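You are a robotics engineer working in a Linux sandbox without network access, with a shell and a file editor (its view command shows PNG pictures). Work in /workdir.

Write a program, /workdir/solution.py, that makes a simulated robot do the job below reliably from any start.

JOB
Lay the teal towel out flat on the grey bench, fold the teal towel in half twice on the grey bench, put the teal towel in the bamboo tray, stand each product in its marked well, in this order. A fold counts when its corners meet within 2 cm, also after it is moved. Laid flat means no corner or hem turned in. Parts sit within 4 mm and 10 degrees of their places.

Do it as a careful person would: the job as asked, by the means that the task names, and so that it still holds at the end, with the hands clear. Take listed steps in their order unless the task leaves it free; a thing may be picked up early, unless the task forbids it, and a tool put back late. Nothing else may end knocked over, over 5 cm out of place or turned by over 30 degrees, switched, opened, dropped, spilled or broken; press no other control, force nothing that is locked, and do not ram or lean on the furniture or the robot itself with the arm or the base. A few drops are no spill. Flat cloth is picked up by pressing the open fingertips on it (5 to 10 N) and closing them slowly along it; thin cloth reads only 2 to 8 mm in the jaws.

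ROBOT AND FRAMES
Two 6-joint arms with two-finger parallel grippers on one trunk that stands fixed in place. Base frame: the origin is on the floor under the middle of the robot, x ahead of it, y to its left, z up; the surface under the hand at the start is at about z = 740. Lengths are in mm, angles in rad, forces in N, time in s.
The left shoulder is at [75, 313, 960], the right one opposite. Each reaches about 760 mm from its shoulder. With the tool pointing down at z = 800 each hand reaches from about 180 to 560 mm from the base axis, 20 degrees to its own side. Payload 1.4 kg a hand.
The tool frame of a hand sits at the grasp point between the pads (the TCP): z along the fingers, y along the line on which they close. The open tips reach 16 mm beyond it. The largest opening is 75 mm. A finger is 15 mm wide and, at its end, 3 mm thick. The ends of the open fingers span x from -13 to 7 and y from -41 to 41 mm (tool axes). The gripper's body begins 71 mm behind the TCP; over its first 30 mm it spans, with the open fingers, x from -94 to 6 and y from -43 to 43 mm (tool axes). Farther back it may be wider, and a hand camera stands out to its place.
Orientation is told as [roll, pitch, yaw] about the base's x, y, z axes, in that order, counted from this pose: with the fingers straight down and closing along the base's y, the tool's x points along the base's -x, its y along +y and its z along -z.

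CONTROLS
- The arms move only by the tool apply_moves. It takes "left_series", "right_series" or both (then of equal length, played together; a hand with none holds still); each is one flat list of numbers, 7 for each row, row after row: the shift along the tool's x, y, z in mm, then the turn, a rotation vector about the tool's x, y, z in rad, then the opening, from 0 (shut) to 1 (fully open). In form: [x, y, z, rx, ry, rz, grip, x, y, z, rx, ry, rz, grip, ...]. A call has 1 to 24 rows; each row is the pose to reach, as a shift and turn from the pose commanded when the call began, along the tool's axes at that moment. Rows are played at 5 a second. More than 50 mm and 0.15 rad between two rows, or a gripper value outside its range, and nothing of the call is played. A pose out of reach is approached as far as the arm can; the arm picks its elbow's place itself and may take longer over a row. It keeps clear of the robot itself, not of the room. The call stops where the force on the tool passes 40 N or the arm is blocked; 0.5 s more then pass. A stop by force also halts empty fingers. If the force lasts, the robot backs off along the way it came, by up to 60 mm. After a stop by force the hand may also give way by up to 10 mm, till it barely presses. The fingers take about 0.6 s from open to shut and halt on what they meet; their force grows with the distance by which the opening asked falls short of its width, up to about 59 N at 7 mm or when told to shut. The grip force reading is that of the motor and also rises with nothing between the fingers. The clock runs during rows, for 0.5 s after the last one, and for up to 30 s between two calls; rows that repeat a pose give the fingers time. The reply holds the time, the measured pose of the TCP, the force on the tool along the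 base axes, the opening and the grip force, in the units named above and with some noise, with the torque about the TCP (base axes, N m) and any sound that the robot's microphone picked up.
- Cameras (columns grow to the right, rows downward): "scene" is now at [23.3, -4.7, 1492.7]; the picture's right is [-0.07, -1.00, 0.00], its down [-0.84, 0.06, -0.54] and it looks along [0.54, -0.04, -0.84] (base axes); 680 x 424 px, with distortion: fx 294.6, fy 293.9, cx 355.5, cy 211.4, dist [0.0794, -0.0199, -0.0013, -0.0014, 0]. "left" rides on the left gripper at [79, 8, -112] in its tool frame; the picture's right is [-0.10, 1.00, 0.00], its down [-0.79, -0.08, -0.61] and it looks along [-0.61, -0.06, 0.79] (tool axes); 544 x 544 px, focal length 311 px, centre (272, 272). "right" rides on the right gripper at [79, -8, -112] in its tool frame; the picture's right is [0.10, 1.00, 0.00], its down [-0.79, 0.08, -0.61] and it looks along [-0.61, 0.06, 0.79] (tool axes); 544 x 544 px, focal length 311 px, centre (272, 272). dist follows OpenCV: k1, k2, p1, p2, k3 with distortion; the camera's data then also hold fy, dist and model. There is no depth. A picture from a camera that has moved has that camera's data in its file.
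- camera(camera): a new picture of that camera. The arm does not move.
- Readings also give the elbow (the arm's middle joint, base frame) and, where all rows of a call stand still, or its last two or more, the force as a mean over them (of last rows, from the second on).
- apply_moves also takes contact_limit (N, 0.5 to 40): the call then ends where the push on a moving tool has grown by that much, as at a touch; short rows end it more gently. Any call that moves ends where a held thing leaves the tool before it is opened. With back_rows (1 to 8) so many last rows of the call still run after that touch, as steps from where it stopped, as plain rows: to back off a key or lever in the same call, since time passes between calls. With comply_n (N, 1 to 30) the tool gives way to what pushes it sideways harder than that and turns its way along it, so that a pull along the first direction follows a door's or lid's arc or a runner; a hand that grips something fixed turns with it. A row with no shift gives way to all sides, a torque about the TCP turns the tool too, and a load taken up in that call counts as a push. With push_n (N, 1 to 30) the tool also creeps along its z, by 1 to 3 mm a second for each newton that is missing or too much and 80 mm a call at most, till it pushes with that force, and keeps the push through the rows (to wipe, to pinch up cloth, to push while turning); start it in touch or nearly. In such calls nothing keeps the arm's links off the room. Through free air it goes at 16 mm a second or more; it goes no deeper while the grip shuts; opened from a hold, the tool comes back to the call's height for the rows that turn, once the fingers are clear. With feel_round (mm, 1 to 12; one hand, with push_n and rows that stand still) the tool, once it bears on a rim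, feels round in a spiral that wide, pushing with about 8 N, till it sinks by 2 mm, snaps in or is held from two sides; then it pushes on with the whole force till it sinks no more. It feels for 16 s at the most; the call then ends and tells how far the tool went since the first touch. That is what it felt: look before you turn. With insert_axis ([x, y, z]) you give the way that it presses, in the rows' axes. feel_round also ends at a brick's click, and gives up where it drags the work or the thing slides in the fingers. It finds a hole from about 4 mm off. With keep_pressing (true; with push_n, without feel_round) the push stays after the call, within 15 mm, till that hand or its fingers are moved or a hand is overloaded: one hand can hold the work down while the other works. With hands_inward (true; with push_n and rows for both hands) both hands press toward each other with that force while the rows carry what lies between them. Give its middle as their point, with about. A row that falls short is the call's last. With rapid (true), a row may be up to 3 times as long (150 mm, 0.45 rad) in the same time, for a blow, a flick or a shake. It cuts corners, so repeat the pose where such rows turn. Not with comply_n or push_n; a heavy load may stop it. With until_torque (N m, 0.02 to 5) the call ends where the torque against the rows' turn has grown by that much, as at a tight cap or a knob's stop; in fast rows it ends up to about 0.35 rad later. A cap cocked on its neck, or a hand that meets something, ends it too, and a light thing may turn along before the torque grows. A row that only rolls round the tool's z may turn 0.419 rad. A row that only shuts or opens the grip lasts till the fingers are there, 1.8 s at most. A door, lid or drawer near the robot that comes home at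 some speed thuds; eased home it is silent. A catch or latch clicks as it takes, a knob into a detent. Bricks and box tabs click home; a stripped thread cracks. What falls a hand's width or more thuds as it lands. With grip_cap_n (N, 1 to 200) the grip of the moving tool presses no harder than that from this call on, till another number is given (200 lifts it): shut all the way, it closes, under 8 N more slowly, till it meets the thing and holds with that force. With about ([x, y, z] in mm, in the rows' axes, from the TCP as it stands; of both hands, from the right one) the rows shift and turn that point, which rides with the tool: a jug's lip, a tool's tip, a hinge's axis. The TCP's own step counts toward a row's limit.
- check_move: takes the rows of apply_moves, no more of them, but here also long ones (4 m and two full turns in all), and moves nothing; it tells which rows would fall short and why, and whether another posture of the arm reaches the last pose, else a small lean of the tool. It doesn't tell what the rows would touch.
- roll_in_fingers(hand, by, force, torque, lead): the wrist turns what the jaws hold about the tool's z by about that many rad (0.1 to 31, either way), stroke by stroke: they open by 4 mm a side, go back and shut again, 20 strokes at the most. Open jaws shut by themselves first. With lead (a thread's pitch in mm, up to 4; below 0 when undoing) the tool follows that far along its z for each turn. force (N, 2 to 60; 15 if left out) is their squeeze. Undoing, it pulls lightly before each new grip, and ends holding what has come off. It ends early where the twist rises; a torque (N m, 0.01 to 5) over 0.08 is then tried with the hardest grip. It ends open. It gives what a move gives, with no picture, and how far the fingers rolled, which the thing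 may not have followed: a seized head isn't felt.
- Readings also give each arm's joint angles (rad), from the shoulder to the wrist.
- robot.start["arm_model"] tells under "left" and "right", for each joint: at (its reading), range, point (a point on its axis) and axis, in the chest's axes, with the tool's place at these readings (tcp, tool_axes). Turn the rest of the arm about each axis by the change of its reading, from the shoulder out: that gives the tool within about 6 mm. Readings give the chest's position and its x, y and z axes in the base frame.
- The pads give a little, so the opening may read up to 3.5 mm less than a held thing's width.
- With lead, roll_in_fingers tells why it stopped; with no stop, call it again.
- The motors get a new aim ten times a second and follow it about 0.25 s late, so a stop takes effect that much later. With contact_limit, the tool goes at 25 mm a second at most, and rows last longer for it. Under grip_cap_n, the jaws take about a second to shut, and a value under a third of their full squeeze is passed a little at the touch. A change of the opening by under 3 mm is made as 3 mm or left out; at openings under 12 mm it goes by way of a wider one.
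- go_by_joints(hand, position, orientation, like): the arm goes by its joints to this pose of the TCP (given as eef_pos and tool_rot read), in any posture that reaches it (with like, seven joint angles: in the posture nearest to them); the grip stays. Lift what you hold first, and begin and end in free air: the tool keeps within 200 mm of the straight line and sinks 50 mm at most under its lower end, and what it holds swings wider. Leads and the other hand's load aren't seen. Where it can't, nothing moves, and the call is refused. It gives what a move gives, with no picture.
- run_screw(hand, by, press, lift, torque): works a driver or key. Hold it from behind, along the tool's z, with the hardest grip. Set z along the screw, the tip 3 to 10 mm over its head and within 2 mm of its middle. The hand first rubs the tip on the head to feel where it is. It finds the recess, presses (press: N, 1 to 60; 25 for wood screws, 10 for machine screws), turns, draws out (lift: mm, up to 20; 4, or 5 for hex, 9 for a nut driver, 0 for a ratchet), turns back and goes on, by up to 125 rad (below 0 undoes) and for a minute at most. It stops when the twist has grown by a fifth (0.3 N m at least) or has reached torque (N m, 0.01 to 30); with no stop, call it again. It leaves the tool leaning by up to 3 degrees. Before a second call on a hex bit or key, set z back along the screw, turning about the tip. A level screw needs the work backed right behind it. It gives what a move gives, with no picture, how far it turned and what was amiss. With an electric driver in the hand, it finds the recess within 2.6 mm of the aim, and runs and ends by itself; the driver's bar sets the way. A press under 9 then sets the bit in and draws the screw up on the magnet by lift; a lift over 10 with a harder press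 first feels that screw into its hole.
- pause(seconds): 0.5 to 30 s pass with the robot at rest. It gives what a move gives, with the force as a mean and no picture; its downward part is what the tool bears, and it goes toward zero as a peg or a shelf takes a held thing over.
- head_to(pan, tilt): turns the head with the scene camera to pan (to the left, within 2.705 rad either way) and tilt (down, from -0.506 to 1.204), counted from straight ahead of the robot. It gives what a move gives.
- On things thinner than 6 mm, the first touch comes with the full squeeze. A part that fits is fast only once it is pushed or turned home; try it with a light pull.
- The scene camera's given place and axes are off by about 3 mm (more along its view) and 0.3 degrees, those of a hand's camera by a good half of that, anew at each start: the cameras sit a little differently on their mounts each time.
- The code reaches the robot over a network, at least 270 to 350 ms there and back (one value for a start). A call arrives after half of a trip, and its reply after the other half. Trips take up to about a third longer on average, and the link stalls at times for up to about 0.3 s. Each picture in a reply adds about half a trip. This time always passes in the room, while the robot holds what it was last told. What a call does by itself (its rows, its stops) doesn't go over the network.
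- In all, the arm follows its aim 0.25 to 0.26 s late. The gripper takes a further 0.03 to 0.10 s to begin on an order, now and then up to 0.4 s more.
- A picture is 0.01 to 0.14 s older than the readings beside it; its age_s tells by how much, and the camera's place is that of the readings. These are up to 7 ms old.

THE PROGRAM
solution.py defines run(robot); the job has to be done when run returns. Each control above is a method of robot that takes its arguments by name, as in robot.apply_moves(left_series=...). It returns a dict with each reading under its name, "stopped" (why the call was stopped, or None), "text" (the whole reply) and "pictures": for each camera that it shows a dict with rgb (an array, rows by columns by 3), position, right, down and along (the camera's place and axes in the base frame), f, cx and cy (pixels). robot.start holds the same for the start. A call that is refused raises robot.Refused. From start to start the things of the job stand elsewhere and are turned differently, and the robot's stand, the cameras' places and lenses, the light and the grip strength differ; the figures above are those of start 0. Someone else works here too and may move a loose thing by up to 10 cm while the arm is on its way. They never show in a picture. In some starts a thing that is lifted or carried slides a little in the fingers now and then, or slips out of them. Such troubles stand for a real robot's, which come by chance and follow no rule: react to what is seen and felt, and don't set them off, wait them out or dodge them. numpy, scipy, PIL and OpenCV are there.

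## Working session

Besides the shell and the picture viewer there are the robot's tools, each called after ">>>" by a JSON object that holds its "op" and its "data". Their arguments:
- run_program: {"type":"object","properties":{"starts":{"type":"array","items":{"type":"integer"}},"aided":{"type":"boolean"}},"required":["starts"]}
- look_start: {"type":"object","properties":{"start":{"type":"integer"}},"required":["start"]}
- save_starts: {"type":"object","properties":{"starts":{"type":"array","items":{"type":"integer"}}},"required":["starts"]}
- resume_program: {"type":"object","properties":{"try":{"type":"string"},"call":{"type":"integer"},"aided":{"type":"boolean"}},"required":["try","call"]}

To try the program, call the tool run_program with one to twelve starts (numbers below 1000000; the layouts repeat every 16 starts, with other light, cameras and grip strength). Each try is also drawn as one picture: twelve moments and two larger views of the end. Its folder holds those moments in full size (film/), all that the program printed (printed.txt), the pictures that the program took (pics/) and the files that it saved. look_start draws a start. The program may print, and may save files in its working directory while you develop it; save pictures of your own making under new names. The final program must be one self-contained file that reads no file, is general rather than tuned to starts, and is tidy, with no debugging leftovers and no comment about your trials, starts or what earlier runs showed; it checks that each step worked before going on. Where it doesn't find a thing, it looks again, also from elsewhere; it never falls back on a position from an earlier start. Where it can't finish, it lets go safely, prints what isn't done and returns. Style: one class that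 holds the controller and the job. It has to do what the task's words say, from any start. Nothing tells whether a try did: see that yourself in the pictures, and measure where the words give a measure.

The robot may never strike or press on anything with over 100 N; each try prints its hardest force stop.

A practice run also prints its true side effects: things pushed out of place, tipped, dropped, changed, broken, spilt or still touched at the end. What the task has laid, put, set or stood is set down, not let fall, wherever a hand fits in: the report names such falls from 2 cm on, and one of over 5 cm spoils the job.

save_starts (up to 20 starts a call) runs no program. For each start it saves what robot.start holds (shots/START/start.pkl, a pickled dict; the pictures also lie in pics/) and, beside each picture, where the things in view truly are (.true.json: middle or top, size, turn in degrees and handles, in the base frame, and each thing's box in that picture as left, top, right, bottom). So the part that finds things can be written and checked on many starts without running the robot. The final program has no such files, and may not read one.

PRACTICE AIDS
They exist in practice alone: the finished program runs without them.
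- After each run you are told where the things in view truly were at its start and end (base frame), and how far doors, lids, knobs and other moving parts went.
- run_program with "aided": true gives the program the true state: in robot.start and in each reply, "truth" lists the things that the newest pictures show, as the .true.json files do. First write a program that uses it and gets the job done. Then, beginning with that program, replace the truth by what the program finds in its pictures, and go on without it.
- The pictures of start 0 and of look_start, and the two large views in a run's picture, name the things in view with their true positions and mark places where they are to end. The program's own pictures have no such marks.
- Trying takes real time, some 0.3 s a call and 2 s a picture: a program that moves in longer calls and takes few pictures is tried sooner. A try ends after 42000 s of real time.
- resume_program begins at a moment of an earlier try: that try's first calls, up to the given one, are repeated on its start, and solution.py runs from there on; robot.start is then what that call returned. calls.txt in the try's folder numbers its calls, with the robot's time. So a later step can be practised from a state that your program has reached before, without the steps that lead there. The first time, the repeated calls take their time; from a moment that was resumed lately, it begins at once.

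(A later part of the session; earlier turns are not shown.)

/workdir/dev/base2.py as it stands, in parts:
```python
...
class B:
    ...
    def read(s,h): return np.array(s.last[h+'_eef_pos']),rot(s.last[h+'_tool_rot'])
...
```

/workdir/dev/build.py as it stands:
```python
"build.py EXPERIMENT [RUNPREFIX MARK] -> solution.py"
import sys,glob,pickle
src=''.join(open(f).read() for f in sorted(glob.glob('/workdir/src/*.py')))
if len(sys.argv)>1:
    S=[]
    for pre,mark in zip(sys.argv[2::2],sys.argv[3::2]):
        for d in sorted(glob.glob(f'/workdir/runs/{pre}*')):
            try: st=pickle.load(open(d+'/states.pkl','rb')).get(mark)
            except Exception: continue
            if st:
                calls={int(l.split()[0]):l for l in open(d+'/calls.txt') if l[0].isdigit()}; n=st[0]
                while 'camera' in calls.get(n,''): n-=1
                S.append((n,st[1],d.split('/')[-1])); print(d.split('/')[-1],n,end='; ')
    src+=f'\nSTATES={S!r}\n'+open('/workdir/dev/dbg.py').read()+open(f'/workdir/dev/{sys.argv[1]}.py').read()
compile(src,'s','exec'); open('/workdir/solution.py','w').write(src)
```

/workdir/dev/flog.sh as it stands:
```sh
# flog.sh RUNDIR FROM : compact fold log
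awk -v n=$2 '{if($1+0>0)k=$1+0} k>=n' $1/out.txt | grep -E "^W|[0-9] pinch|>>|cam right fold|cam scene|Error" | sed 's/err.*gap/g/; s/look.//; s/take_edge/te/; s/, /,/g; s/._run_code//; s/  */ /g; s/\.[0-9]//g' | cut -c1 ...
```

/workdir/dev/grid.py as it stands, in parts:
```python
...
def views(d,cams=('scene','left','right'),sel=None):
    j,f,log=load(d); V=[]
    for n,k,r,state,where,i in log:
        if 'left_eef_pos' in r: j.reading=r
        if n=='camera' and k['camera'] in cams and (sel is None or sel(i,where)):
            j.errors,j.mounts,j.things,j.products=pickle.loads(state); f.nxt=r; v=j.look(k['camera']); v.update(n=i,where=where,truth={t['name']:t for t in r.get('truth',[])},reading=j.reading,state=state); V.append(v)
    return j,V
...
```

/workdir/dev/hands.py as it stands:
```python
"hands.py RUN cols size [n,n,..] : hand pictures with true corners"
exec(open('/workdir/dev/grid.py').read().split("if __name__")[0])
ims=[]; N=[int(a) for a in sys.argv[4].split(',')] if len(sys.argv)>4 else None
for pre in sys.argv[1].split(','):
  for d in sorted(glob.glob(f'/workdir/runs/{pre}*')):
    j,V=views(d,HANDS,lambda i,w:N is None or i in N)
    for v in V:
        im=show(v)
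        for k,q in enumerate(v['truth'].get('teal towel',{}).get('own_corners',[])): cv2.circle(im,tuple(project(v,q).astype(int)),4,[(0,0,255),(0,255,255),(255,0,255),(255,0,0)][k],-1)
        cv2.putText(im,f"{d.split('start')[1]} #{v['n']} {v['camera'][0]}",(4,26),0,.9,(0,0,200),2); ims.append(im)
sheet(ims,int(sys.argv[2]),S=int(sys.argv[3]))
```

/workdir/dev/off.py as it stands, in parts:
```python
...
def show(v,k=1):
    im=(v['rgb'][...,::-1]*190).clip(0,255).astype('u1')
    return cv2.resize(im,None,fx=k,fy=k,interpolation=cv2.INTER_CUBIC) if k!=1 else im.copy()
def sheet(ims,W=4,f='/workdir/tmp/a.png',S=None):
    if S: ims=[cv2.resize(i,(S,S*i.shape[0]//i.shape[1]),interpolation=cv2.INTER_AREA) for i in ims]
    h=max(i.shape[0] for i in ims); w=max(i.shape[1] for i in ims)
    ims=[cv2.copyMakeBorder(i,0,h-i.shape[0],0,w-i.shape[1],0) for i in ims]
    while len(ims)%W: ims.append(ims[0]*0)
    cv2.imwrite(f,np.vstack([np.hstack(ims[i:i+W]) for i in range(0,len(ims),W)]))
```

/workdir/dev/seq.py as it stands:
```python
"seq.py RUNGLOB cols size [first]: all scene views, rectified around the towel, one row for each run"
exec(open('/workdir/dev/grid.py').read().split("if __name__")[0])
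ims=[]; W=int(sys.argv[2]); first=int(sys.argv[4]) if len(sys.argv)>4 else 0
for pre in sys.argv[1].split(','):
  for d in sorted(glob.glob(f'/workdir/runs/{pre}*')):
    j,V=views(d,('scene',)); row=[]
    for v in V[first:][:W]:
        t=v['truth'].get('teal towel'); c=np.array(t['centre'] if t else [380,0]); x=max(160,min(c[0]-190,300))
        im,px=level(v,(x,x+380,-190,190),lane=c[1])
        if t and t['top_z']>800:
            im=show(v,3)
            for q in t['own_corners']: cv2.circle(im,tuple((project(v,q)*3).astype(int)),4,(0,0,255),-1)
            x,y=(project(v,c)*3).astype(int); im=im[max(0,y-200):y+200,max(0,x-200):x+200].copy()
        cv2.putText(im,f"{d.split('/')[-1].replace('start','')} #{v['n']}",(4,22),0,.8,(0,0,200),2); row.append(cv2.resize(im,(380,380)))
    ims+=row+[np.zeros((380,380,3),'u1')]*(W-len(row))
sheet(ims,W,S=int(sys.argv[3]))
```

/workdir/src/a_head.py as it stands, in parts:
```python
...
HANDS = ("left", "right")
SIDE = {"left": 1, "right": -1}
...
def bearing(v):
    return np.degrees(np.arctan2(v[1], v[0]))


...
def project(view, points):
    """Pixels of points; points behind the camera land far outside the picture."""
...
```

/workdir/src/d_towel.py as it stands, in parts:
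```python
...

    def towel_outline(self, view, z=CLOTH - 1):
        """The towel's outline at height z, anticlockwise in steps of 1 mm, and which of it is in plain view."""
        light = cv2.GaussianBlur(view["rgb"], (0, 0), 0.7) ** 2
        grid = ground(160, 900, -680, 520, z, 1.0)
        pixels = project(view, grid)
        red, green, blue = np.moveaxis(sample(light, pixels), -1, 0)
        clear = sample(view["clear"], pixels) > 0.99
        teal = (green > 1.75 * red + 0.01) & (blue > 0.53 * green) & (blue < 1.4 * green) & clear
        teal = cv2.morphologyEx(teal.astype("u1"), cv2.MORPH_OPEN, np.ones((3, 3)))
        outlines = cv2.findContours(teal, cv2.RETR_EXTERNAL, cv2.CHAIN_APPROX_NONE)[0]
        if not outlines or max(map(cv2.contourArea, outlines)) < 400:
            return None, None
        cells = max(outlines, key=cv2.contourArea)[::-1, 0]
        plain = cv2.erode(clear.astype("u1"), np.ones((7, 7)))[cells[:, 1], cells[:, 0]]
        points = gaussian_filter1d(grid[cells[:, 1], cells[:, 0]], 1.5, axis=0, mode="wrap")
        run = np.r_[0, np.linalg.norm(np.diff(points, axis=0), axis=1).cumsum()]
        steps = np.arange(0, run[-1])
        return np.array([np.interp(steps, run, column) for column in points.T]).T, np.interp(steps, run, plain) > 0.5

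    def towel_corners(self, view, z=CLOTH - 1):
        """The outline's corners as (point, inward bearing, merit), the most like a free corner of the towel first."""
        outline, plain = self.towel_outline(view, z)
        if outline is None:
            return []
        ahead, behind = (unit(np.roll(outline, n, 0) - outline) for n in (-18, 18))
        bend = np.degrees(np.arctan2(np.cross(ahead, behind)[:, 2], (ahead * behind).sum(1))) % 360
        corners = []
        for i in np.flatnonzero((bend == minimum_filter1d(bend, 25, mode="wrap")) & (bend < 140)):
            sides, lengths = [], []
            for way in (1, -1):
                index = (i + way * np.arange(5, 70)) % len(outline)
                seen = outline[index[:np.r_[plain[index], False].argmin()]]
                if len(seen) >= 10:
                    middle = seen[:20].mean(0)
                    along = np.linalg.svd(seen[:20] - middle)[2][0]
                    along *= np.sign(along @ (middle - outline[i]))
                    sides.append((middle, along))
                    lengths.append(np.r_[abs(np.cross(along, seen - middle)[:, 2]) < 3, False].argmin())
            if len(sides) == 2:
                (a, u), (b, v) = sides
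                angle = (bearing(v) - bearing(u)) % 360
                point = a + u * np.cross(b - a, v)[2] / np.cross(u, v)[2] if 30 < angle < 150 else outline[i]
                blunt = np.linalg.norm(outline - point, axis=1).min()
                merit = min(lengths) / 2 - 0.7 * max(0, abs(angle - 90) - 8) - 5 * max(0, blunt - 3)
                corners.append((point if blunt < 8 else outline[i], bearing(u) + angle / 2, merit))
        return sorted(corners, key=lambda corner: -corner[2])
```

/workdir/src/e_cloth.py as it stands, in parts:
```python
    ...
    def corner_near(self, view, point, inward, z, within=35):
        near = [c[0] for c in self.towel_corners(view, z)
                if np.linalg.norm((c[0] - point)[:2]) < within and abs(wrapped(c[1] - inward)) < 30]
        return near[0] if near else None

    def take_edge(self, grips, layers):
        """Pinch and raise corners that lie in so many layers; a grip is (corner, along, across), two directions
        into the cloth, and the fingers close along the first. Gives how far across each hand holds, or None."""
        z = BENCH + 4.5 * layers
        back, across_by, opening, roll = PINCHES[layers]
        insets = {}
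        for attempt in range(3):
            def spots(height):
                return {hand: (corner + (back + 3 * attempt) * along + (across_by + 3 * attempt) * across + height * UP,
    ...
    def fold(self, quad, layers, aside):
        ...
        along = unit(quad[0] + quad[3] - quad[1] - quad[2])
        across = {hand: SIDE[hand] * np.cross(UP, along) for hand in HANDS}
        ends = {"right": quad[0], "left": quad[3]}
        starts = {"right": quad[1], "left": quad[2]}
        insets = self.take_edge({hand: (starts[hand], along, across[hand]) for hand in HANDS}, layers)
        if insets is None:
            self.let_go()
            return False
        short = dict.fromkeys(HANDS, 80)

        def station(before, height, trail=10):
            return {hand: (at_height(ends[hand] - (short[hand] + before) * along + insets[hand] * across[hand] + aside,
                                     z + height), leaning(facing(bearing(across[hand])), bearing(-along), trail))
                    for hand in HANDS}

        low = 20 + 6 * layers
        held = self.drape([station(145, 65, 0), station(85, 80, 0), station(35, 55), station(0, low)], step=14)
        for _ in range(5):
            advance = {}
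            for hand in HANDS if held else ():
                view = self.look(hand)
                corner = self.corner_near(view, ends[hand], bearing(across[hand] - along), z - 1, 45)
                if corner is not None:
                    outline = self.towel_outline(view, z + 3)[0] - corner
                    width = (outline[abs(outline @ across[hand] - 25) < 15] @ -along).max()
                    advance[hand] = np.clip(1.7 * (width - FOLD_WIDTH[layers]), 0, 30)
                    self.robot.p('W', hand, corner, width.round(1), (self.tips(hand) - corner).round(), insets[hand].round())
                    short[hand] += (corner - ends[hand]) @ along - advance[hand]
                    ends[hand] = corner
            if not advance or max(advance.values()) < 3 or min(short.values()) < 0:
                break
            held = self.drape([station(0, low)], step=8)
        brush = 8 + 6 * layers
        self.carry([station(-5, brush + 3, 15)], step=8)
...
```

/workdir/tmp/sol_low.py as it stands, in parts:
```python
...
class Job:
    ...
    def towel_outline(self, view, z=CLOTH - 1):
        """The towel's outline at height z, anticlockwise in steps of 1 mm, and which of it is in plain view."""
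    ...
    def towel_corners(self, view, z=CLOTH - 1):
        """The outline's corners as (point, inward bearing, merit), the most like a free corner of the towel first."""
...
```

```bash
cd /workdir; d=$(ls -d runs/* | tail -1); sh dev/flog.sh $d 44; python3 dev/seq.py ${d#runs/} 5 260
```

```text
45 cam scene tw [[219,-203,750],[531,-192,743],[529,121,743],[214,102,745]] 750 09
51 119 pinch/te/fold l tips [500. 96 745] g 5
51 119 pinch/te/fold r tips [ 504 -173 743] g 0
57 129 pinch/te/fold r tips [ 496. -165 742] g 4
W left [229 116. 743] 162 [ 64. -24. 26.] 18
W right [ 221 -188 743] 176 [71. 11. 26.] 21
W left [225. 115 743] 155 [47. -9. 26.] 18
W right [ 221. -187 743] 162 [40. 27. 25.] 21
W left [221 115. 743] 160 [41. -9. 26.] 18
W right [ 221. -187. 743] 147 [19. 26. 26.] 21
W left [222. 116 743] 147 [ 21. -12. 27.] 18
W right [ 221. -188. 743] 145 [20. 28. 26.] 21
 >> ["right hand out of reach,approached as far as the arm can: row 5 (row 5: the arm would meet the robot's body; short by 4 mm a
75 cam scene tw [[231,-198,747],[203,-188,752],[202,120,752],[225,117,743]] 762 04
82 cam scene tw [[525,-146,747],[511,-172,751],[206,-129,752],[213,-106,743]] 762 03
89 cam scene tw [[525,-146,747],[511,-172,751],[206,-129,752],[213,-106,743]] 762 03
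```

View /workdir/tmp/a.png

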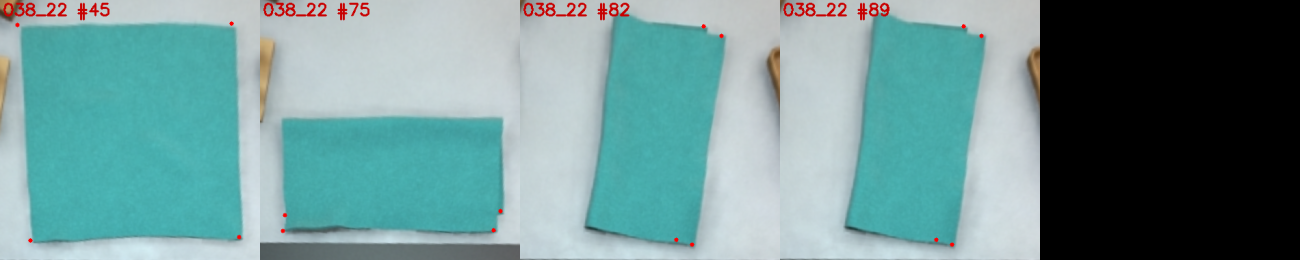

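```bash
cd /workdir && grep -E "^(6[0-9]|7[0-3]|8[3-7]) " runs/038_start22/out.txt | sed 's/err.*gap/g/; s/look.//; s/take_edge/te/; s/, /,/g; s/._run_code//; s/  */ /g' | grep -v "cam left" | cut -c1-110; python3 dev/hands.py 038 5 300 60,61,63,64,66,67,69,70,84,85
```

```text
61 cam right fold [[230,-197,749],[301,-200,772],[300,109,767],[235,118,745]] 793.0 0.54
62 139.0 carry/drape/fold l tips [272.3 107.1 769.8] g 5.0
62 139.0 carry/drape/fold r tips [ 260.7 -160. 768.7] g 4.0
64 cam right fold [[230,-197,749],[270,-184,770],[278,124,767],[230,117,745]] 792.0 0.52
65 142.1 carry/drape/fold l tips [263.2 106.5 769.8] g 5.0
65 142.1 carry/drape/fold r tips [ 240.1 -161.1 769.1] g 4.0
67 cam right fold [[230,-197,749],[250,-185,770],[269,123,767],[226,115,745]] 792.0 0.49
68 145.2 carry/drape/fold l tips [243.3 105. 770.2] g 5.0
68 145.2 carry/drape/fold r tips [ 241.2 -160.5 769.8] g 4.0
70 cam right fold [[230,-197,749],[251,-184,771],[249,121,768],[226,115,745]] 793.0 0.48
71 148.0 carry/fold l tips [238.9 106.2 762.3] g 5.0
71 148.0 carry/fold r tips [ 235.6 -162.3 761.1] g 4.0
72 149.4 set_opening/fold l tips [239. 106.3 762.3] g 36.0
72 149.4 set_opening/fold r tips [ 237.4 -160.6 761.6] g 36.0
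73 151.4 carry/fold l tips [195.2 104.5 759.5] g 36.0
73 151.4 carry/fold r tips [ 201.1 -160.5 758.5] g 36.0
83 180.4 carry/travel/te l tips [518.6 -39.6 807.6] g 74.9
83 180.4 carry/travel/te r tips [ 494.3 -156.3 809.1] g 74.9
85 182.3 set_opening/let_go/fold l tips [520.1 -40.4 808.5] g 45.0
85 182.3 set_opening/let_go/fold r tips [ 493.6 -155.7 806.3] g 45.0
86 183.7 carry/rise/let_go l tips [519.7 -40.4 860.6] g 45.0
86 183.7 carry/rise/let_go r tips [ 492.9 -158.4 859.7] g 45.0
87 188.5 carry/travel/park l tips [262. 469.4 942.1] g 45.0
87 188.5 carry/travel/park r tips [ 262.4 -471. 942.8] g 45.0
```

View /workdir/tmp/a.png

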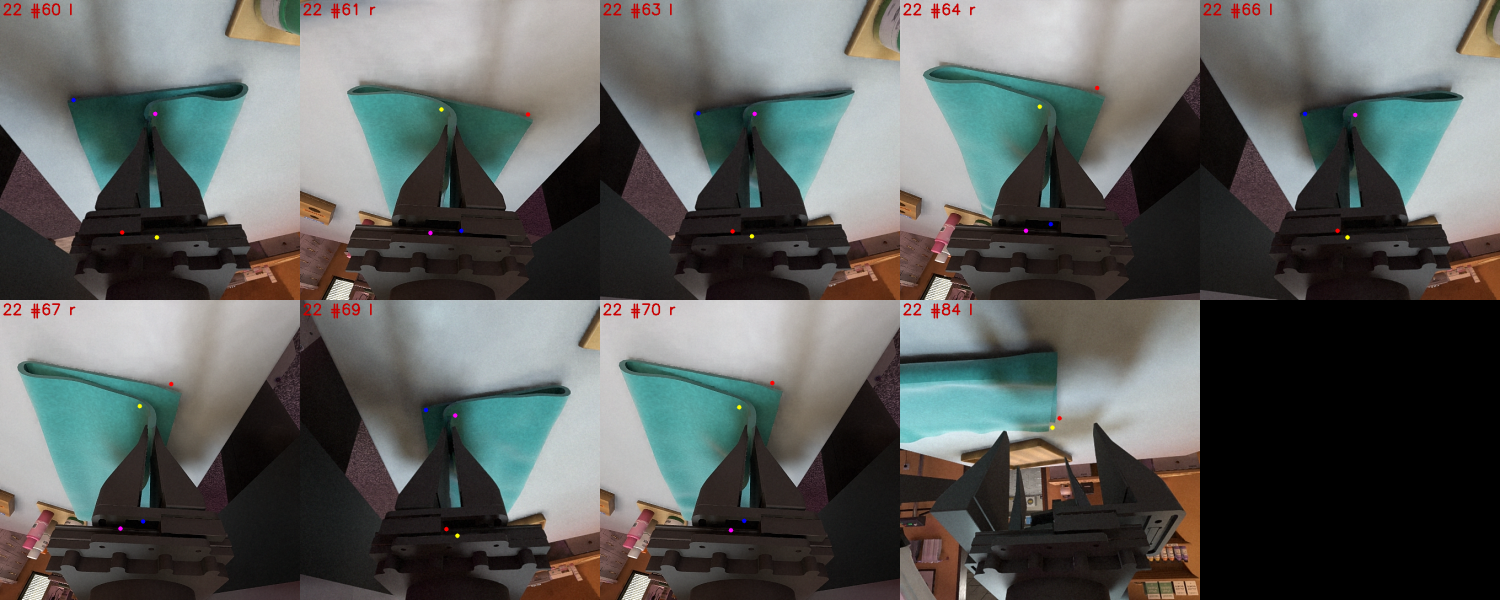

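```bash
cd /workdir && cat > tmp/l.py <<'E'
exec(open('/workdir/dev/grid.py').read().split("if __name__")[0])
j,V=views('/workdir/runs/038_start22',HANDS,lambda i,w:i in(84,))
v=V[0]; o,pl=j.towel_outline(v,749); im=show(v,2)
for p,k in zip(project(v,o)*2,pl): cv2.circle(im,tuple(p.astype(int)),1,(0,0,255) if k else (255,0,0),-1)
print([(c[0].round(),round(c[1]),round(c[2])) for c in j.towel_corners(v,749)],v['eye'])
for p in ((100,150),(130,100),(180,100),(200,100),(220,100),(95,200),(300,450)): print(p,(v['rgb'][p]**2).round(2))
sheet([im[100:560,:900]],1)
E
python3 tmp/l.py
```

```text
[(array([527., -66., 749.]), 216, 30), (array([ 385., -170.,  749.]), 73, 8), (array([ 517., -147.,  749.]), 143, -8), (array([ 502., -178.,  749.]), 178, -38)] [534.37 103.44 859.8 ]
(100, 150) [0.02 0.03 0.02]
(130, 100) [0.06 0.36 0.37]
(180, 100) [0.38 1.07 1.13]
(200, 100) [0.43 1.1  1.13]
(220, 100) [0.49 1.14 1.17]
(95, 200) [0.02 0.02 0.02]
(300, 450) [0.16 0.06 0.09]
```

View /workdir/tmp/a.png

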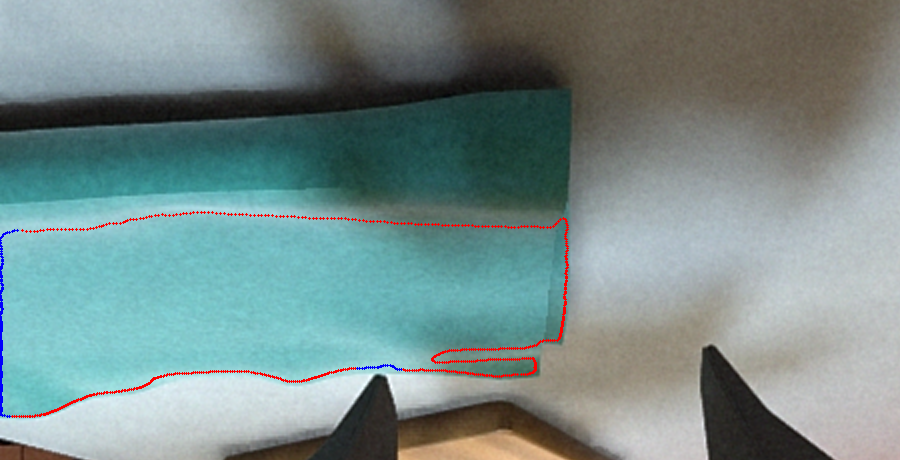

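```bash
cd /workdir && python3 - <<'E'
f='src/d_towel.py'; s=open(f).read()
a=s.index("        teal = (green >"); b=s.index("        outlines = ")
s=s[:a]+'''        teal, sheen = ((green > ratio * red + 0.01) & (blue > 0.53 * green) & (blue < 1.4 * green) & clear
                       for ratio in (1.75, 1.2))
        teal = cv2.morphologyEx(teal.astype("u1"), cv2.MORPH_OPEN, np.ones((3, 3)))
        teal = cv2.morphologyEx(teal, cv2.MORPH_CLOSE, np.ones((41, 41))) & sheen  # cloth seen aslant looks pale
'''+s[b:]
open(f,'w').write(s)
f='src/e_cloth.py'; s=open(f).read()
s=s.replace("outline = self.towel_outline(view, z + 3)[0] - corner","outline = self.towel_outline(view, z + 11)[0] - corner")
s=s.replace("short = dict.fromkeys(HANDS, 80)","short = dict.fromkeys(HANDS, 85)")
s=s.replace("np.clip(1.7 * (width","np.clip(1.8 * (width")
open(f,'w').write(s)
E
cat >> tmp/l.py <<'E'
j,V=views('/workdir/runs/038_start22',HANDS,lambda i,w:59<i<71)
for v in V:
    h=v['camera']; al=np.array([-1.,0,0]); ac=np.array([0,-SIDE[h],0.]); c=np.array(v['truth']['teal towel']['own_corners'][0 if h=='right' else 3])
    k=j.corner_near(v,c,bearing(ac-al),743.5,45); print(v['n'],h,k-c,[((lambda o:(o[abs(o@ac-25)<15]@-al).max())(j.towel_outline(v,z)[0]-k)).round() for z in (747,752,756,760)],(v['tool'][0]-k).round())
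E
python3 tmp/l.py
```

```text
[(array([532., -13., 749.]), 219, 25), (array([ 501., -191.,  749.]), 127, 10), (array([ 384., -168.,  749.]), 66, -5), (array([ 518., -143.,  749.]), 153, -23)] [534.37 103.44 859.8 ]
(100, 150) [0.02 0.03 0.02]
(130, 100) [0.06 0.36 0.37]
(180, 100) [0.38 1.07 1.13]
(200, 100) [0.43 1.1  1.13]
(220, 100) [0.49 1.14 1.17]
(95, 200) [0.02 0.02 0.02]
(300, 450) [0.16 0.06 0.09]
60 left [-5.13 -2.   -1.5 ] [np.float64(164.0), np.float64(160.0), np.float64(156.0), np.float64(153.0)] [ 61. -21.  42.]
61 right [-8.52  8.89 -5.5 ] [np.float64(177.0), np.float64(172.0), np.float64(169.0), np.float64(165.0)] [69.  8. 42.]
63 left [-5.   -1.72 -1.5 ] [np.float64(155.0), np.float64(150.0), np.float64(146.0), np.float64(142.0)] [45. -6. 42.]
64 right [-9.    9.82 -5.5 ] [np.float64(162.0), np.float64(157.0), np.float64(153.0), np.float64(149.0)] [37. 24. 41.]
66 left [-4.95 -0.59 -1.5 ] [np.float64(162.0), np.float64(157.0), np.float64(153.0), np.float64(149.0)] [40. -5. 42.]
67 right [-9.   10.02 -5.5 ] [np.float64(146.0), np.float64(141.0), np.float64(137.0), np.float64(133.0)] [16. 23. 41.]
69 left [-4.   1.3 -1.5] [np.float64(149.0), np.float64(144.0), np.float64(139.0), np.float64(135.0)] [19. -9. 42.]
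70 right [-9.    9.03 -5.5 ] [np.float64(144.0), np.float64(139.0), np.float64(135.0), np.float64(131.0)] [18. 25. 42.]
```

```bash
cd /workdir && sed -i 's/^STAGE=.*/STAGE=0/' dev/x10.py && python3 dev/build.py x10
```

```text
(no output)
```

>>> {"op": "run_program", "data": {"starts": [19,21,23,24,25,26], "aided": true}}

```text
start 19: the program ran to its end; ended at 61 s after 26 calls; force stops 0; side effects: none; picture: runs/039_start19/film.png
truly, at the start (base frame, mm): teal towel middle [404.0, 1.0, 758.0], its own corners [[280.0, -23.0, 743.0], [403.0, -98.0, 743.0], [526.0, -28.0, 743.0], [370.0, 110.0, 743.0]], 35% lying open; grey bench top [600.0, -55.0, 740.0], turned -90.0 degrees; facial tray top [434.0, -433.0, 745.0], turned -121.0 degrees; facial caddy middle [640.0, 126.0, 750.0], turned -130.0 degrees; small cleanser bottle middle [474.0, 276.0, 792.0], turned -84.0 degrees; small toner bottle middle [482.0, 208.0, 788.0], turned -84.0 degrees; small serum bottle middle [467.0, 344.0, 781.0], turned -84.0 degrees; small mask jar middle [414.0, 201.0, 769.0], turned -84.0 degrees; small cream jar middle [399.0, 336.0, 768.0], turned -84.0 degrees; small eye gel vial middle [407.0, 268.0, 776.0], turned -84.0 degrees; goods board middle [441.0, 272.0, 744.0], turned -84.0 degrees
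truly, at the end (base frame, mm): teal towel middle [406.0, 9.0, 758.0], its own corners [[284.0, -30.0, 743.0], [412.0, -96.0, 743.0], [539.0, 0.0, 743.0], [357.0, 117.0, 743.0]], 37% lying open; grey bench top [600.0, -55.0, 740.0], turned -90.0 degrees; facial tray top [434.0, -433.0, 745.0], turned -121.0 degrees; facial caddy middle [640.0, 126.0, 750.0], turned -130.0 degrees; small cleanser bottle middle [474.0, 276.0, 792.0], turned -84.0 degrees; small toner bottle middle [482.0, 208.0, 788.0], turned -84.0 degrees; small serum bottle middle [467.0, 344.0, 781.0], turned -84.0 degrees; small mask jar middle [414.0, 201.0, 769.0], turned -84.0 degrees; small cream jar middle [399.0, 336.0, 768.0], turned -84.0 degrees; small eye gel vial middle [407.0, 268.0, 776.0], turned -84.0 degrees; bamboo tray middle [434.0, -433.0, 751.0], turned -121.0 degrees; goods board middle [441.0, 272.0, 744.0], turned -84.0 degrees
sfail 0.37 0.36 |

start 21: the program ran to its end; ended at 57 s after 22 calls; force stops 0; side effects: facial teal towel is still touched; picture: runs/039_start21/film.png
truly, at the start (base frame, mm): teal towel middle [404.0, 1.0, 758.0], its own corners [[280.0, -23.0, 743.0], [403.0, -98.0, 743.0], [526.0, -28.0, 743.0], [370.0, 110.0, 743.0]], 35% lying open; grey bench top [600.0, -55.0, 740.0], turned -90.0 degrees; facial tray top [400.0, -438.0, 745.0], turned -100.0 degrees; facial caddy middle [677.0, 196.0, 750.0], turned 147.0 degrees; small cleanser bottle middle [485.0, 214.0, 792.0], turned -98.0 degrees; small toner bottle middle [476.0, 147.0, 788.0], turned -98.0 degrees; small serum bottle middle [495.0, 282.0, 781.0], turned -98.0 degrees; small mask jar middle [408.0, 157.0, 769.0], turned -98.0 degrees; small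 cream jar middle [427.0, 291.0, 768.0], turned -98.0 degrees; small eye gel vial middle [418.0, 224.0, 776.0], turned -98.0 degrees; goods board middle [452.0, 219.0, 744.0], turned -98.0 degrees; bamboo tray middle [400.0, -438.0, 751.0], turned -100.0 degrees
truly, at the end (base frame, mm): teal towel middle [368.0, -461.0, 898.0], its own corners [[441.0, -398.0, 757.0], [330.0, -442.0, 757.0], [291.0, -492.0, 883.0], [350.0, -505.0, 870.0]], 15% lying open; grey bench top [600.0, -55.0, 740.0], turned -90.0 degrees; facial caddy middle [677.0, 196.0, 750.0], turned 147.0 degrees; small cleanser bottle middle [485.0, 214.0, 792.0], turned -98.0 degrees; small toner bottle middle [476.0, 147.0, 788.0], turned -98.0 degrees; small serum bottle middle [495.0, 282.0, 781.0], turned -98.0 degrees; small mask jar middle [408.0, 157.0, 769.0], turned -98.0 degrees; small cream jar middle [427.0, 291.0, 768.0], turned -98.0 degrees; small eye gel vial middle [418.0, 224.0, 776.0], turned -98.0 degrees; bamboo tray middle [400.0, -438.0, 751.0], turned -100.0 degrees; goods board middle [452.0, 219.0, 744.0], turned -98.0 degrees
sfail 0.12 0.3 |

start 23: the program ran to its end; ended at 230 s after 112 calls; force stops 0; side effects: facial teal towel is still touched; picture: runs/039_start23/film.png
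truly, at the start (base frame, mm): teal towel middle [404.0, 1.0, 758.0], its own corners [[280.0, -23.0, 743.0], [403.0, -98.0, 743.0], [526.0, -28.0, 743.0], [370.0, 110.0, 743.0]], 35% lying open; grey bench top [600.0, -55.0, 740.0], turned -90.0 degrees; facial tray top [343.0, -437.0, 745.0], turned -107.0 degrees; facial caddy middle [676.0, 226.0, 750.0], turned -130.0 degrees; small cleanser bottle middle [477.0, 212.0, 792.0], turned -97.0 degrees; small toner bottle middle [470.0, 144.0, 788.0], turned -97.0 degrees; small serum bottle middle [494.0, 355.0, 773.0], turned -131.0 degrees; small mask jar middle [402.0, 152.0, 769.0], turned -97.0 degrees; small cream jar middle [418.0, 287.0, 768.0], turned -97.0 degrees; small eye gel vial middle [410.0, 219.0, 776.0], turned -97.0 degrees; goods board middle [444.0, 216.0, 744.0], turned -97.0 degrees
truly, at the end (base frame, mm): teal towel middle [234.0, -52.0, 756.0], its own corners [[176.0, -59.0, 822.0], [163.0, -67.0, 808.0], [143.0, -88.0, 777.0], [143.0, -99.0, 726.0]], 26% lying open; grey bench top [600.0, -55.0, 740.0], turned -90.0 degrees; facial tray top [343.0, -437.0, 745.0], turned -107.0 degrees; facial caddy middle [676.0, 226.0, 750.0], turned -130.0 degrees; small cleanser bottle middle [477.0, 212.0, 792.0], turned -97.0 degrees; small toner bottle middle [470.0, 144.0, 788.0], turned -97.0 degrees; small serum bottle middle [494.0, 355.0, 773.0], turned -131.0 degrees; small mask jar middle [402.0, 152.0, 769.0], turned -97.0 degrees; small cream jar middle [418.0, 287.0, 768.0], turned -97.0 degrees; small eye gel vial middle [410.0, 220.0, 776.0], turned -97.0 degrees; goods board middle [444.0, 216.0, 744.0], turned -97.0 degrees; bamboo tray middle [343.0, -437.0, 751.0], turned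 -107.0 degrees
spread 0.95 0.94 | smooth 1.0 0.98 | f1 [[-4,14,14],[4,6,15]] [156, 123, 155, 129] | turned [[-13,0,14],[-5,5,15]] [310, 148, 312, 151] | f2 [[-6,2,5],[-3,-4,8],[18,-8,18],26] [159, 150, 151, 157] | tray [[0,11,51],[20,32,82],[33,40,96],51] [139, 23, 150, 59] |

start 24: the program ran to its end; ended at 82 s after 42 calls; force stops 0; side effects: none; picture: runs/039_start24/film.png
truly, at the start (base frame, mm): teal towel middle [404.0, 1.0, 758.0], its own corners [[280.0, -23.0, 743.0], [403.0, -98.0, 743.0], [526.0, -28.0, 743.0], [370.0, 110.0, 743.0]], 35% lying open; grey bench top [600.0, -55.0, 740.0], turned -90.0 degrees; facial tray top [355.0, -404.0, 745.0], turned -66.0 degrees; facial caddy middle [671.0, 267.0, 750.0], turned -167.0 degrees; small cleanser bottle middle [465.0, 250.0, 792.0], turned -95.0 degrees; small toner bottle middle [458.0, 182.0, 788.0], turned -95.0 degrees; small serum bottle middle [471.0, 318.0, 781.0], turned -95.0 degrees; small mask jar middle [391.0, 189.0, 769.0], turned -95.0 degrees; small cream jar middle [403.0, 324.0, 768.0], turned -95.0 degrees; small eye gel vial middle [397.0, 256.0, 776.0], turned -95.0 degrees; goods board middle [431.0, 253.0, 744.0], turned -95.0 degrees
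truly, at the end (base frame, mm): teal towel middle [436.0, -45.0, 757.0], its own corners [[350.0, -74.0, 743.0], [429.0, -131.0, 743.0], [558.0, -6.0, 743.0], [311.0, 36.0, 743.0]], 39% lying open; grey bench top [600.0, -55.0, 740.0], turned -90.0 degrees; facial tray top [355.0, -404.0, 745.0], turned -66.0 degrees; facial caddy middle [671.0, 267.0, 750.0], turned -167.0 degrees; small cleanser bottle middle [465.0, 250.0, 792.0], turned -95.0 degrees; small toner bottle middle [458.0, 182.0, 788.0], turned -95.0 degrees; small serum bottle middle [471.0, 318.0, 781.0], turned -95.0 degrees; small mask jar middle [391.0, 189.0, 769.0], turned -95.0 degrees; small cream jar middle [403.0, 324.0, 768.0], turned -95.0 degrees; small eye gel vial middle [397.0, 256.0, 776.0], turned -95.0 degrees; bamboo tray middle [355.0, -404.0, 751.0], turned -66.0 degrees; goods board middle [431.0, 253.0, 744.0], turned -95.0 degrees
sfail 0.39 0.38 |

start 25: the program ran to its end; ended at 105 s after 45 calls; force stops 0; side effects: none; picture: runs/039_start25/film.png
truly, at the start (base frame, mm): teal towel middle [404.0, -49.0, 758.0], its own corners [[280.0, -73.0, 743.0], [403.0, -148.0, 743.0], [526.0, -78.0, 743.0], [370.0, 60.0, 743.0]], 35% lying open; grey bench top [600.0, -105.0, 740.0], turned -90.0 degrees; facial tray top [383.0, -418.0, 745.0], turned -87.0 degrees; facial caddy middle [637.0, 104.0, 750.0], turned -6.0 degrees; small cleanser bottle middle [482.0, 204.0, 792.0], turned -89.0 degrees; small toner bottle middle [483.0, 136.0, 788.0], turned -89.0 degrees; small serum bottle middle [480.0, 272.0, 781.0], turned -89.0 degrees; small mask jar middle [415.0, 135.0, 769.0], turned -89.0 degrees; small cream jar middle [412.0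, 271.0, 768.0], turned -89.0 degrees; small eye gel vial middle [414.0, 203.0, 776.0], turned -89.0 degrees; bamboo tray middle [383.0, -418.0, 751.0], turned -87.0 degrees; goods board middle [448.0, 204.0, 744.0], turned -89.0 degrees
truly, at the end (base frame, mm): teal towel middle [325.0, -74.0, 753.0], its own corners [[218.0, 82.0, 754.0], [345.0, -28.0, 743.0], [199.0, -215.0, 763.0], [413.0, -30.0, 743.0]], 40% lying open; grey bench top [600.0, -105.0, 740.0], turned -90.0 degrees; facial tray top [383.0, -418.0, 745.0], turned -87.0 degrees; facial caddy middle [637.0, 104.0, 750.0], turned -6.0 degrees; small cleanser bottle middle [482.0, 204.0, 792.0], turned -89.0 degrees; small toner bottle middle [483.0, 136.0, 788.0], turned -89.0 degrees; small serum bottle middle [480.0, 272.0, 781.0], turned -89.0 degrees; small mask jar middle [415.0, 135.0, 769.0], turned -89.0 degrees; small cream jar middle [412.0, 271.0, 768.0], turned -89.0 degrees; small eye gel vial middle [414.0, 203.0, 776.0], turned -89.0 degrees; bamboo tray middle [383.0, -418.0, 751.0], turned -87.0 degrees; goods board middle [448.0, 204.0, 744.0], turned -89.0 degrees
spread 0.34 0.33 | smooth 0.4 0.39 |

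start 26: the program ran to its end; ended at 59 s after 24 calls; force stops 0; side effects: facial teal towel is still touched; picture: runs/039_start26/film.png
truly, at the start (base frame, mm): teal towel middle [404.0, 1.0, 758.0], its own corners [[280.0, -23.0, 743.0], [403.0, -98.0, 743.0], [526.0, -28.0, 743.0], [370.0, 110.0, 743.0]], 35% lying open; grey bench top [600.0, -55.0, 740.0], turned -90.0 degrees; facial tray top [419.0, -454.0, 745.0], turned -70.0 degrees; facial caddy middle [663.0, 121.0, 750.0], turned -77.0 degrees; small cleanser bottle middle [473.0, 244.0, 792.0], turned -85.0 degrees; small toner bottle middle [478.0, 176.0, 788.0], turned -85.0 degrees; small serum bottle middle [452.0, 385.0, 752.0], turned -176.0 degrees; small mask jar middle [410.0, 171.0, 769.0], turned -85.0 degrees; small cream jar middle [399.0, 306.0, 768.0], turned -85.0 degrees; small eye gel vial middle [405.0, 238.0, 776.0], turned -85.0 degrees; goods board middle [439.0, 241.0, 744.0], turned -85.0 degrees; bamboo tray middle [419.0, -454.0, 751.0], turned -70.0 degrees
truly, at the end (base frame, mm): teal towel middle [337.0, -466.0, 910.0], its own corners [[318.0, -516.0, 799.0], [376.0, -453.0, 796.0], [306.0, -449.0, 826.0], [302.0, -469.0, 863.0]], 16% lying open; grey bench top [600.0, -55.0, 740.0], turned -90.0 degrees; facial tray top [419.0, -454.0, 745.0], turned -70.0 degrees; facial caddy middle [663.0, 121.0, 750.0], turned -77.0 degrees; small cleanser bottle middle [473.0, 244.0, 792.0], turned -85.0 degrees; small toner bottle middle [478.0, 176.0, 788.0], turned -85.0 degrees; small serum bottle middle [452.0, 385.0, 752.0], turned -176.0 degrees; small mask jar middle [410.0, 171.0, 769.0], turned -85.0 degrees; small cream jar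 middle [399.0, 306.0, 768.0], turned -85.0 degrees; small eye gel vial middle [405.0, 238.0, 776.0], turned -85.0 degrees; bamboo tray middle [419.0, -454.0, 751.0], turned -70.0 degrees; goods board middle [439.0, 241.0, 744.0], turned -85.0 degrees
sfail 0.16 0.21 |
```

```bash
cd /workdir; python3 dev/seq.py 039 6 230 4
```

```text
(no output)
```

View /workdir/tmp/a.png

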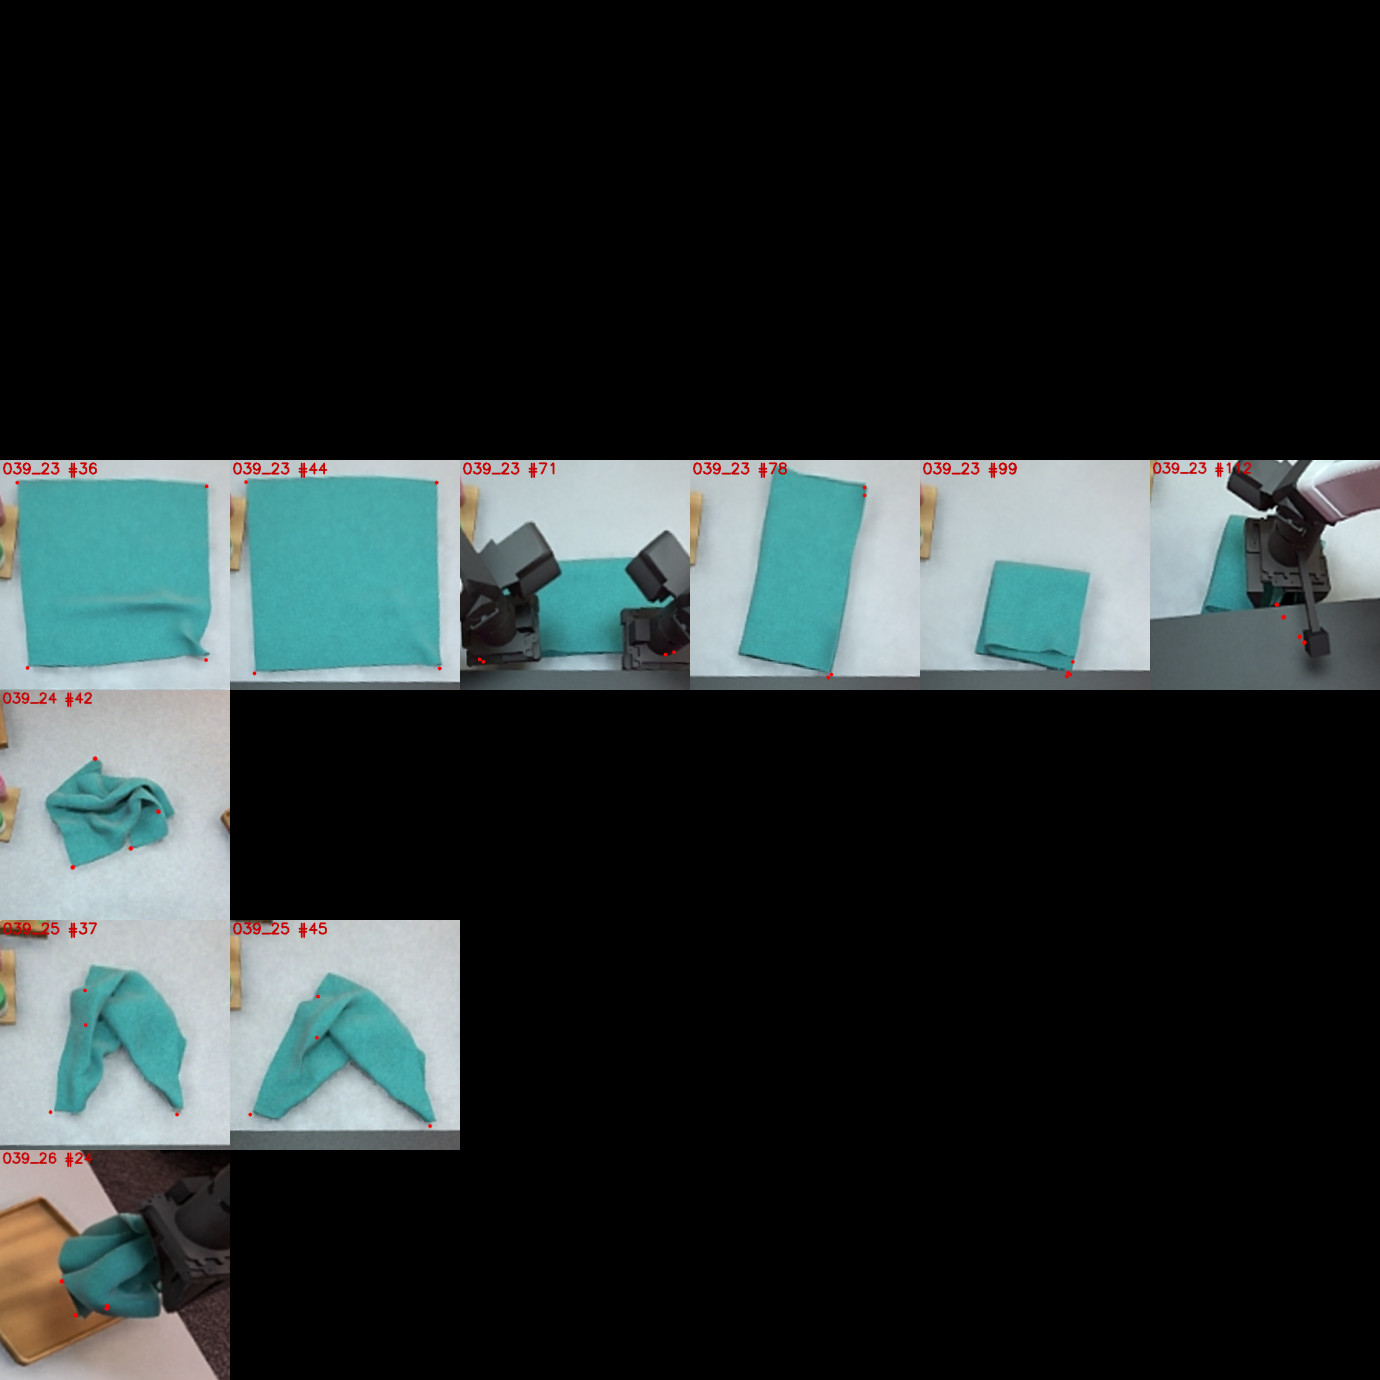

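```bash
cd /workdir && sh dev/flog.sh runs/039_start23 45 175; cat > tmp/l.py <<'E'
exec(open('/workdir/dev/grid.py').read().split("if __name__")[0])
for s in (19,21,24,25,26):
    j,V=views(f'/workdir/runs/039_start{s}',('scene',)); v=V[2]
    print(s,[(c[0][:2].round().tolist(),round(c[1]),round(c[2])) for c in j.towel_corners(v)][:4])
E
python3 tmp/l.py; sed -i 's/for ratio in (1.75, 1.2))/for ratio in (1.75, 1.2 if folded else 1.75))/; s/def towel_outline(self, view, z=CLOTH - 1)/def towel_outline(self, view, z=CLOTH - 1, folded=False)/; s/def towel_corners(self, view, z=CLOTH - 1)/def towel_corners(self, view, z=CLOTH - 1, folded=False)/; s/self.towel_outline(view, z)/self.towel_outline(view, z, folded)/' src/d_towel.py; python3 tmp/l.py
```

```text
50 122 pinch/te/fold l tips [498 89 749] g 4
50 122 pinch/te/fold r tips [ 496 -190 741] g 5
W left [227 109. 743] 159 [ 66. -26. 27.] 20
W right [ 220 -210 743] 175 [85. 26. 26.] 18
W left [222 109 743] 154 [ 56. -13. 25.] 20
W right [ 221 -211 743] 154 [54. 28. 26.] 18
W left [217. 108 743] 151 [52. -9. 25.] 20
W right [ 222 -212 743] 150 [43. 27. 26.] 18
W left [217. 109 743] 151 [ 50. -11. 27.] 20
W right [ 223. -211 743] 151 [42. 25. 27.] 18
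W left [213. 108 743] 150 [50. -8. 26.] 20
W right [ 224. -212 743] 151 [38. 28. 26.] 18
 >> ["right hand out of reach,approached as far as the arm can: row 7 (row 7: the arm would meet the robot's body; short by 8 mm and 0 rad)"]
 >> ["right hand out of reach,approached as far as the arm can: row 1 (row 1: the arm would meet the robot's body; short by 36 mm and 0 rad)"]
71 cam scene tw [[222,-214,749],[218,-200,763],[210,107,759],[206,101,744]] 763 02
78 cam scene tw [[504,-159,748],[491,-159,762],[190,-99,759],[195,-104,744]] 763 01
84 180 pinch/te/fold l tips [498 -56 757] g 3
84 180 pinch/te/fold r tips [ 482 -132 748] g 4
W left [224 46. 748. ] 194 [ 80. -56. 33.] 36
W right [ 211 -121 748. ] 162 [73. 31. 35.] 26
W left [225 50 748. ] 178 [ 52. -61. 37.] 36
W right [ 196 -117 748. ] 164 [73. 19. 37.] 26
W left [228 53 748. ] 170 [ 20. -57. 39.] 36
W right [ 193 -116 748. ] 159 [56. 21. 37.] 26
 >> ["left hand out of reach,approached as far as the arm can: row 5 (row 5: the arm would meet the robot's body; short by 7 mm and 07 rad)"]
 >> ["right hand out of reach,approached as far as the arm can: row 5 (row 5: the arm would meet the robot's body; short by 9 mm and 07 rad)"]
99 cam scene tw [[206,-116,761],[185,-112,751],[182,-106,748],[188,-108,743]] 776 07
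104 220 pinch/te/put_in_tray r tips [239 -66 750] g 13
 >> ["right hand out of reach,approached as far as the arm can: row 3 (row 3: the arm would meet the robot's body; short by 8 mm and 0 rad)"]
 >> ["right hand out of reach,approached as far as the arm can: row 1 (row 1: the arm would meet the robot's body; short by 17 mm and 0 rad)"]
 >> ["right hand out of reach,approached as far as the arm can: row 1 (row 1: the arm would meet the robot's body; short by 19 mm and 0 rad)"]
 >> ["right hand out of reach,approached as far as the arm can: row 1 (row 1: the arm would meet the robot's body; short by 45 mm and 0 rad)"]
 >> ["right hand out of reach,approached as far as the arm can: row 1 (row 1: the arm would meet the robot's body; short by 43 mm and 0 rad)"]
112 cam scene tw [[176,-59,822],[163,-67,808],[143,-88,777],[143,-99,726]] 822 06
19 [([520.0, -28.0], 137, 11), ([272.0, -23.0], -19, 10), ([363.0, 108.0], -70, 1), ([398.0, -98.0], 73, -1)]
21 [([528.0, -31.0], 136, 13), ([281.0, -26.0], -17, 12), ([318.0, -78.0], 63, 3), ([372.0, 105.0], -67, 3)]
24 [([369.0, 108.0], -65, 12), ([528.0, -27.0], 136, 12), ([280.0, -22.0], -17, 7), ([318.0, -75.0], 64, 3)]
25 [([531.0, -83.0], 136, 12), ([281.0, -78.0], -18, 12), ([371.0, 52.0], -67, 4), ([319.0, -131.0], 63, 4)]
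26 [([367.0, 105.0], -66, 14), ([278.0, -26.0], -16, 13), ([528.0, -30.0], 138, 9), ([315.0, -78.0], 63, 4)]
19 [([272.0, -23.0], -19, 18), ([363.0, 109.0], -77, 10), ([306.0, 24.0], 20, 5), ([309.0, -76.0], 65, 3)]
21 [([281.0, -26.0], -17, 20), ([315.0, 23.0], 16, 8), ([373.0, 106.0], -77, 8), ([318.0, -78.0], 64, 3)]
24 [([280.0, -22.0], -18, 16), ([372.0, 110.0], -78, 9), ([314.0, 27.0], 14, 8), ([318.0, -75.0], 64, 3)]
25 [([281.0, -78.0], -18, 18), ([373.0, 55.0], -77, 9), ([315.0, -30.0], 16, 7), ([319.0, -131.0], 64, 4)]
26 [([278.0, -26.0], -16, 18), ([369.0, 107.0], -76, 8), ([312.0, 22.0], 18, 6), ([404.0, -101.0], 72, 4)]
```

```bash
cd /workdir && python3 dev/hands.py 039_start23 4 380 80,81,87,88,90,91,93,94
```

```text
(no output)
```

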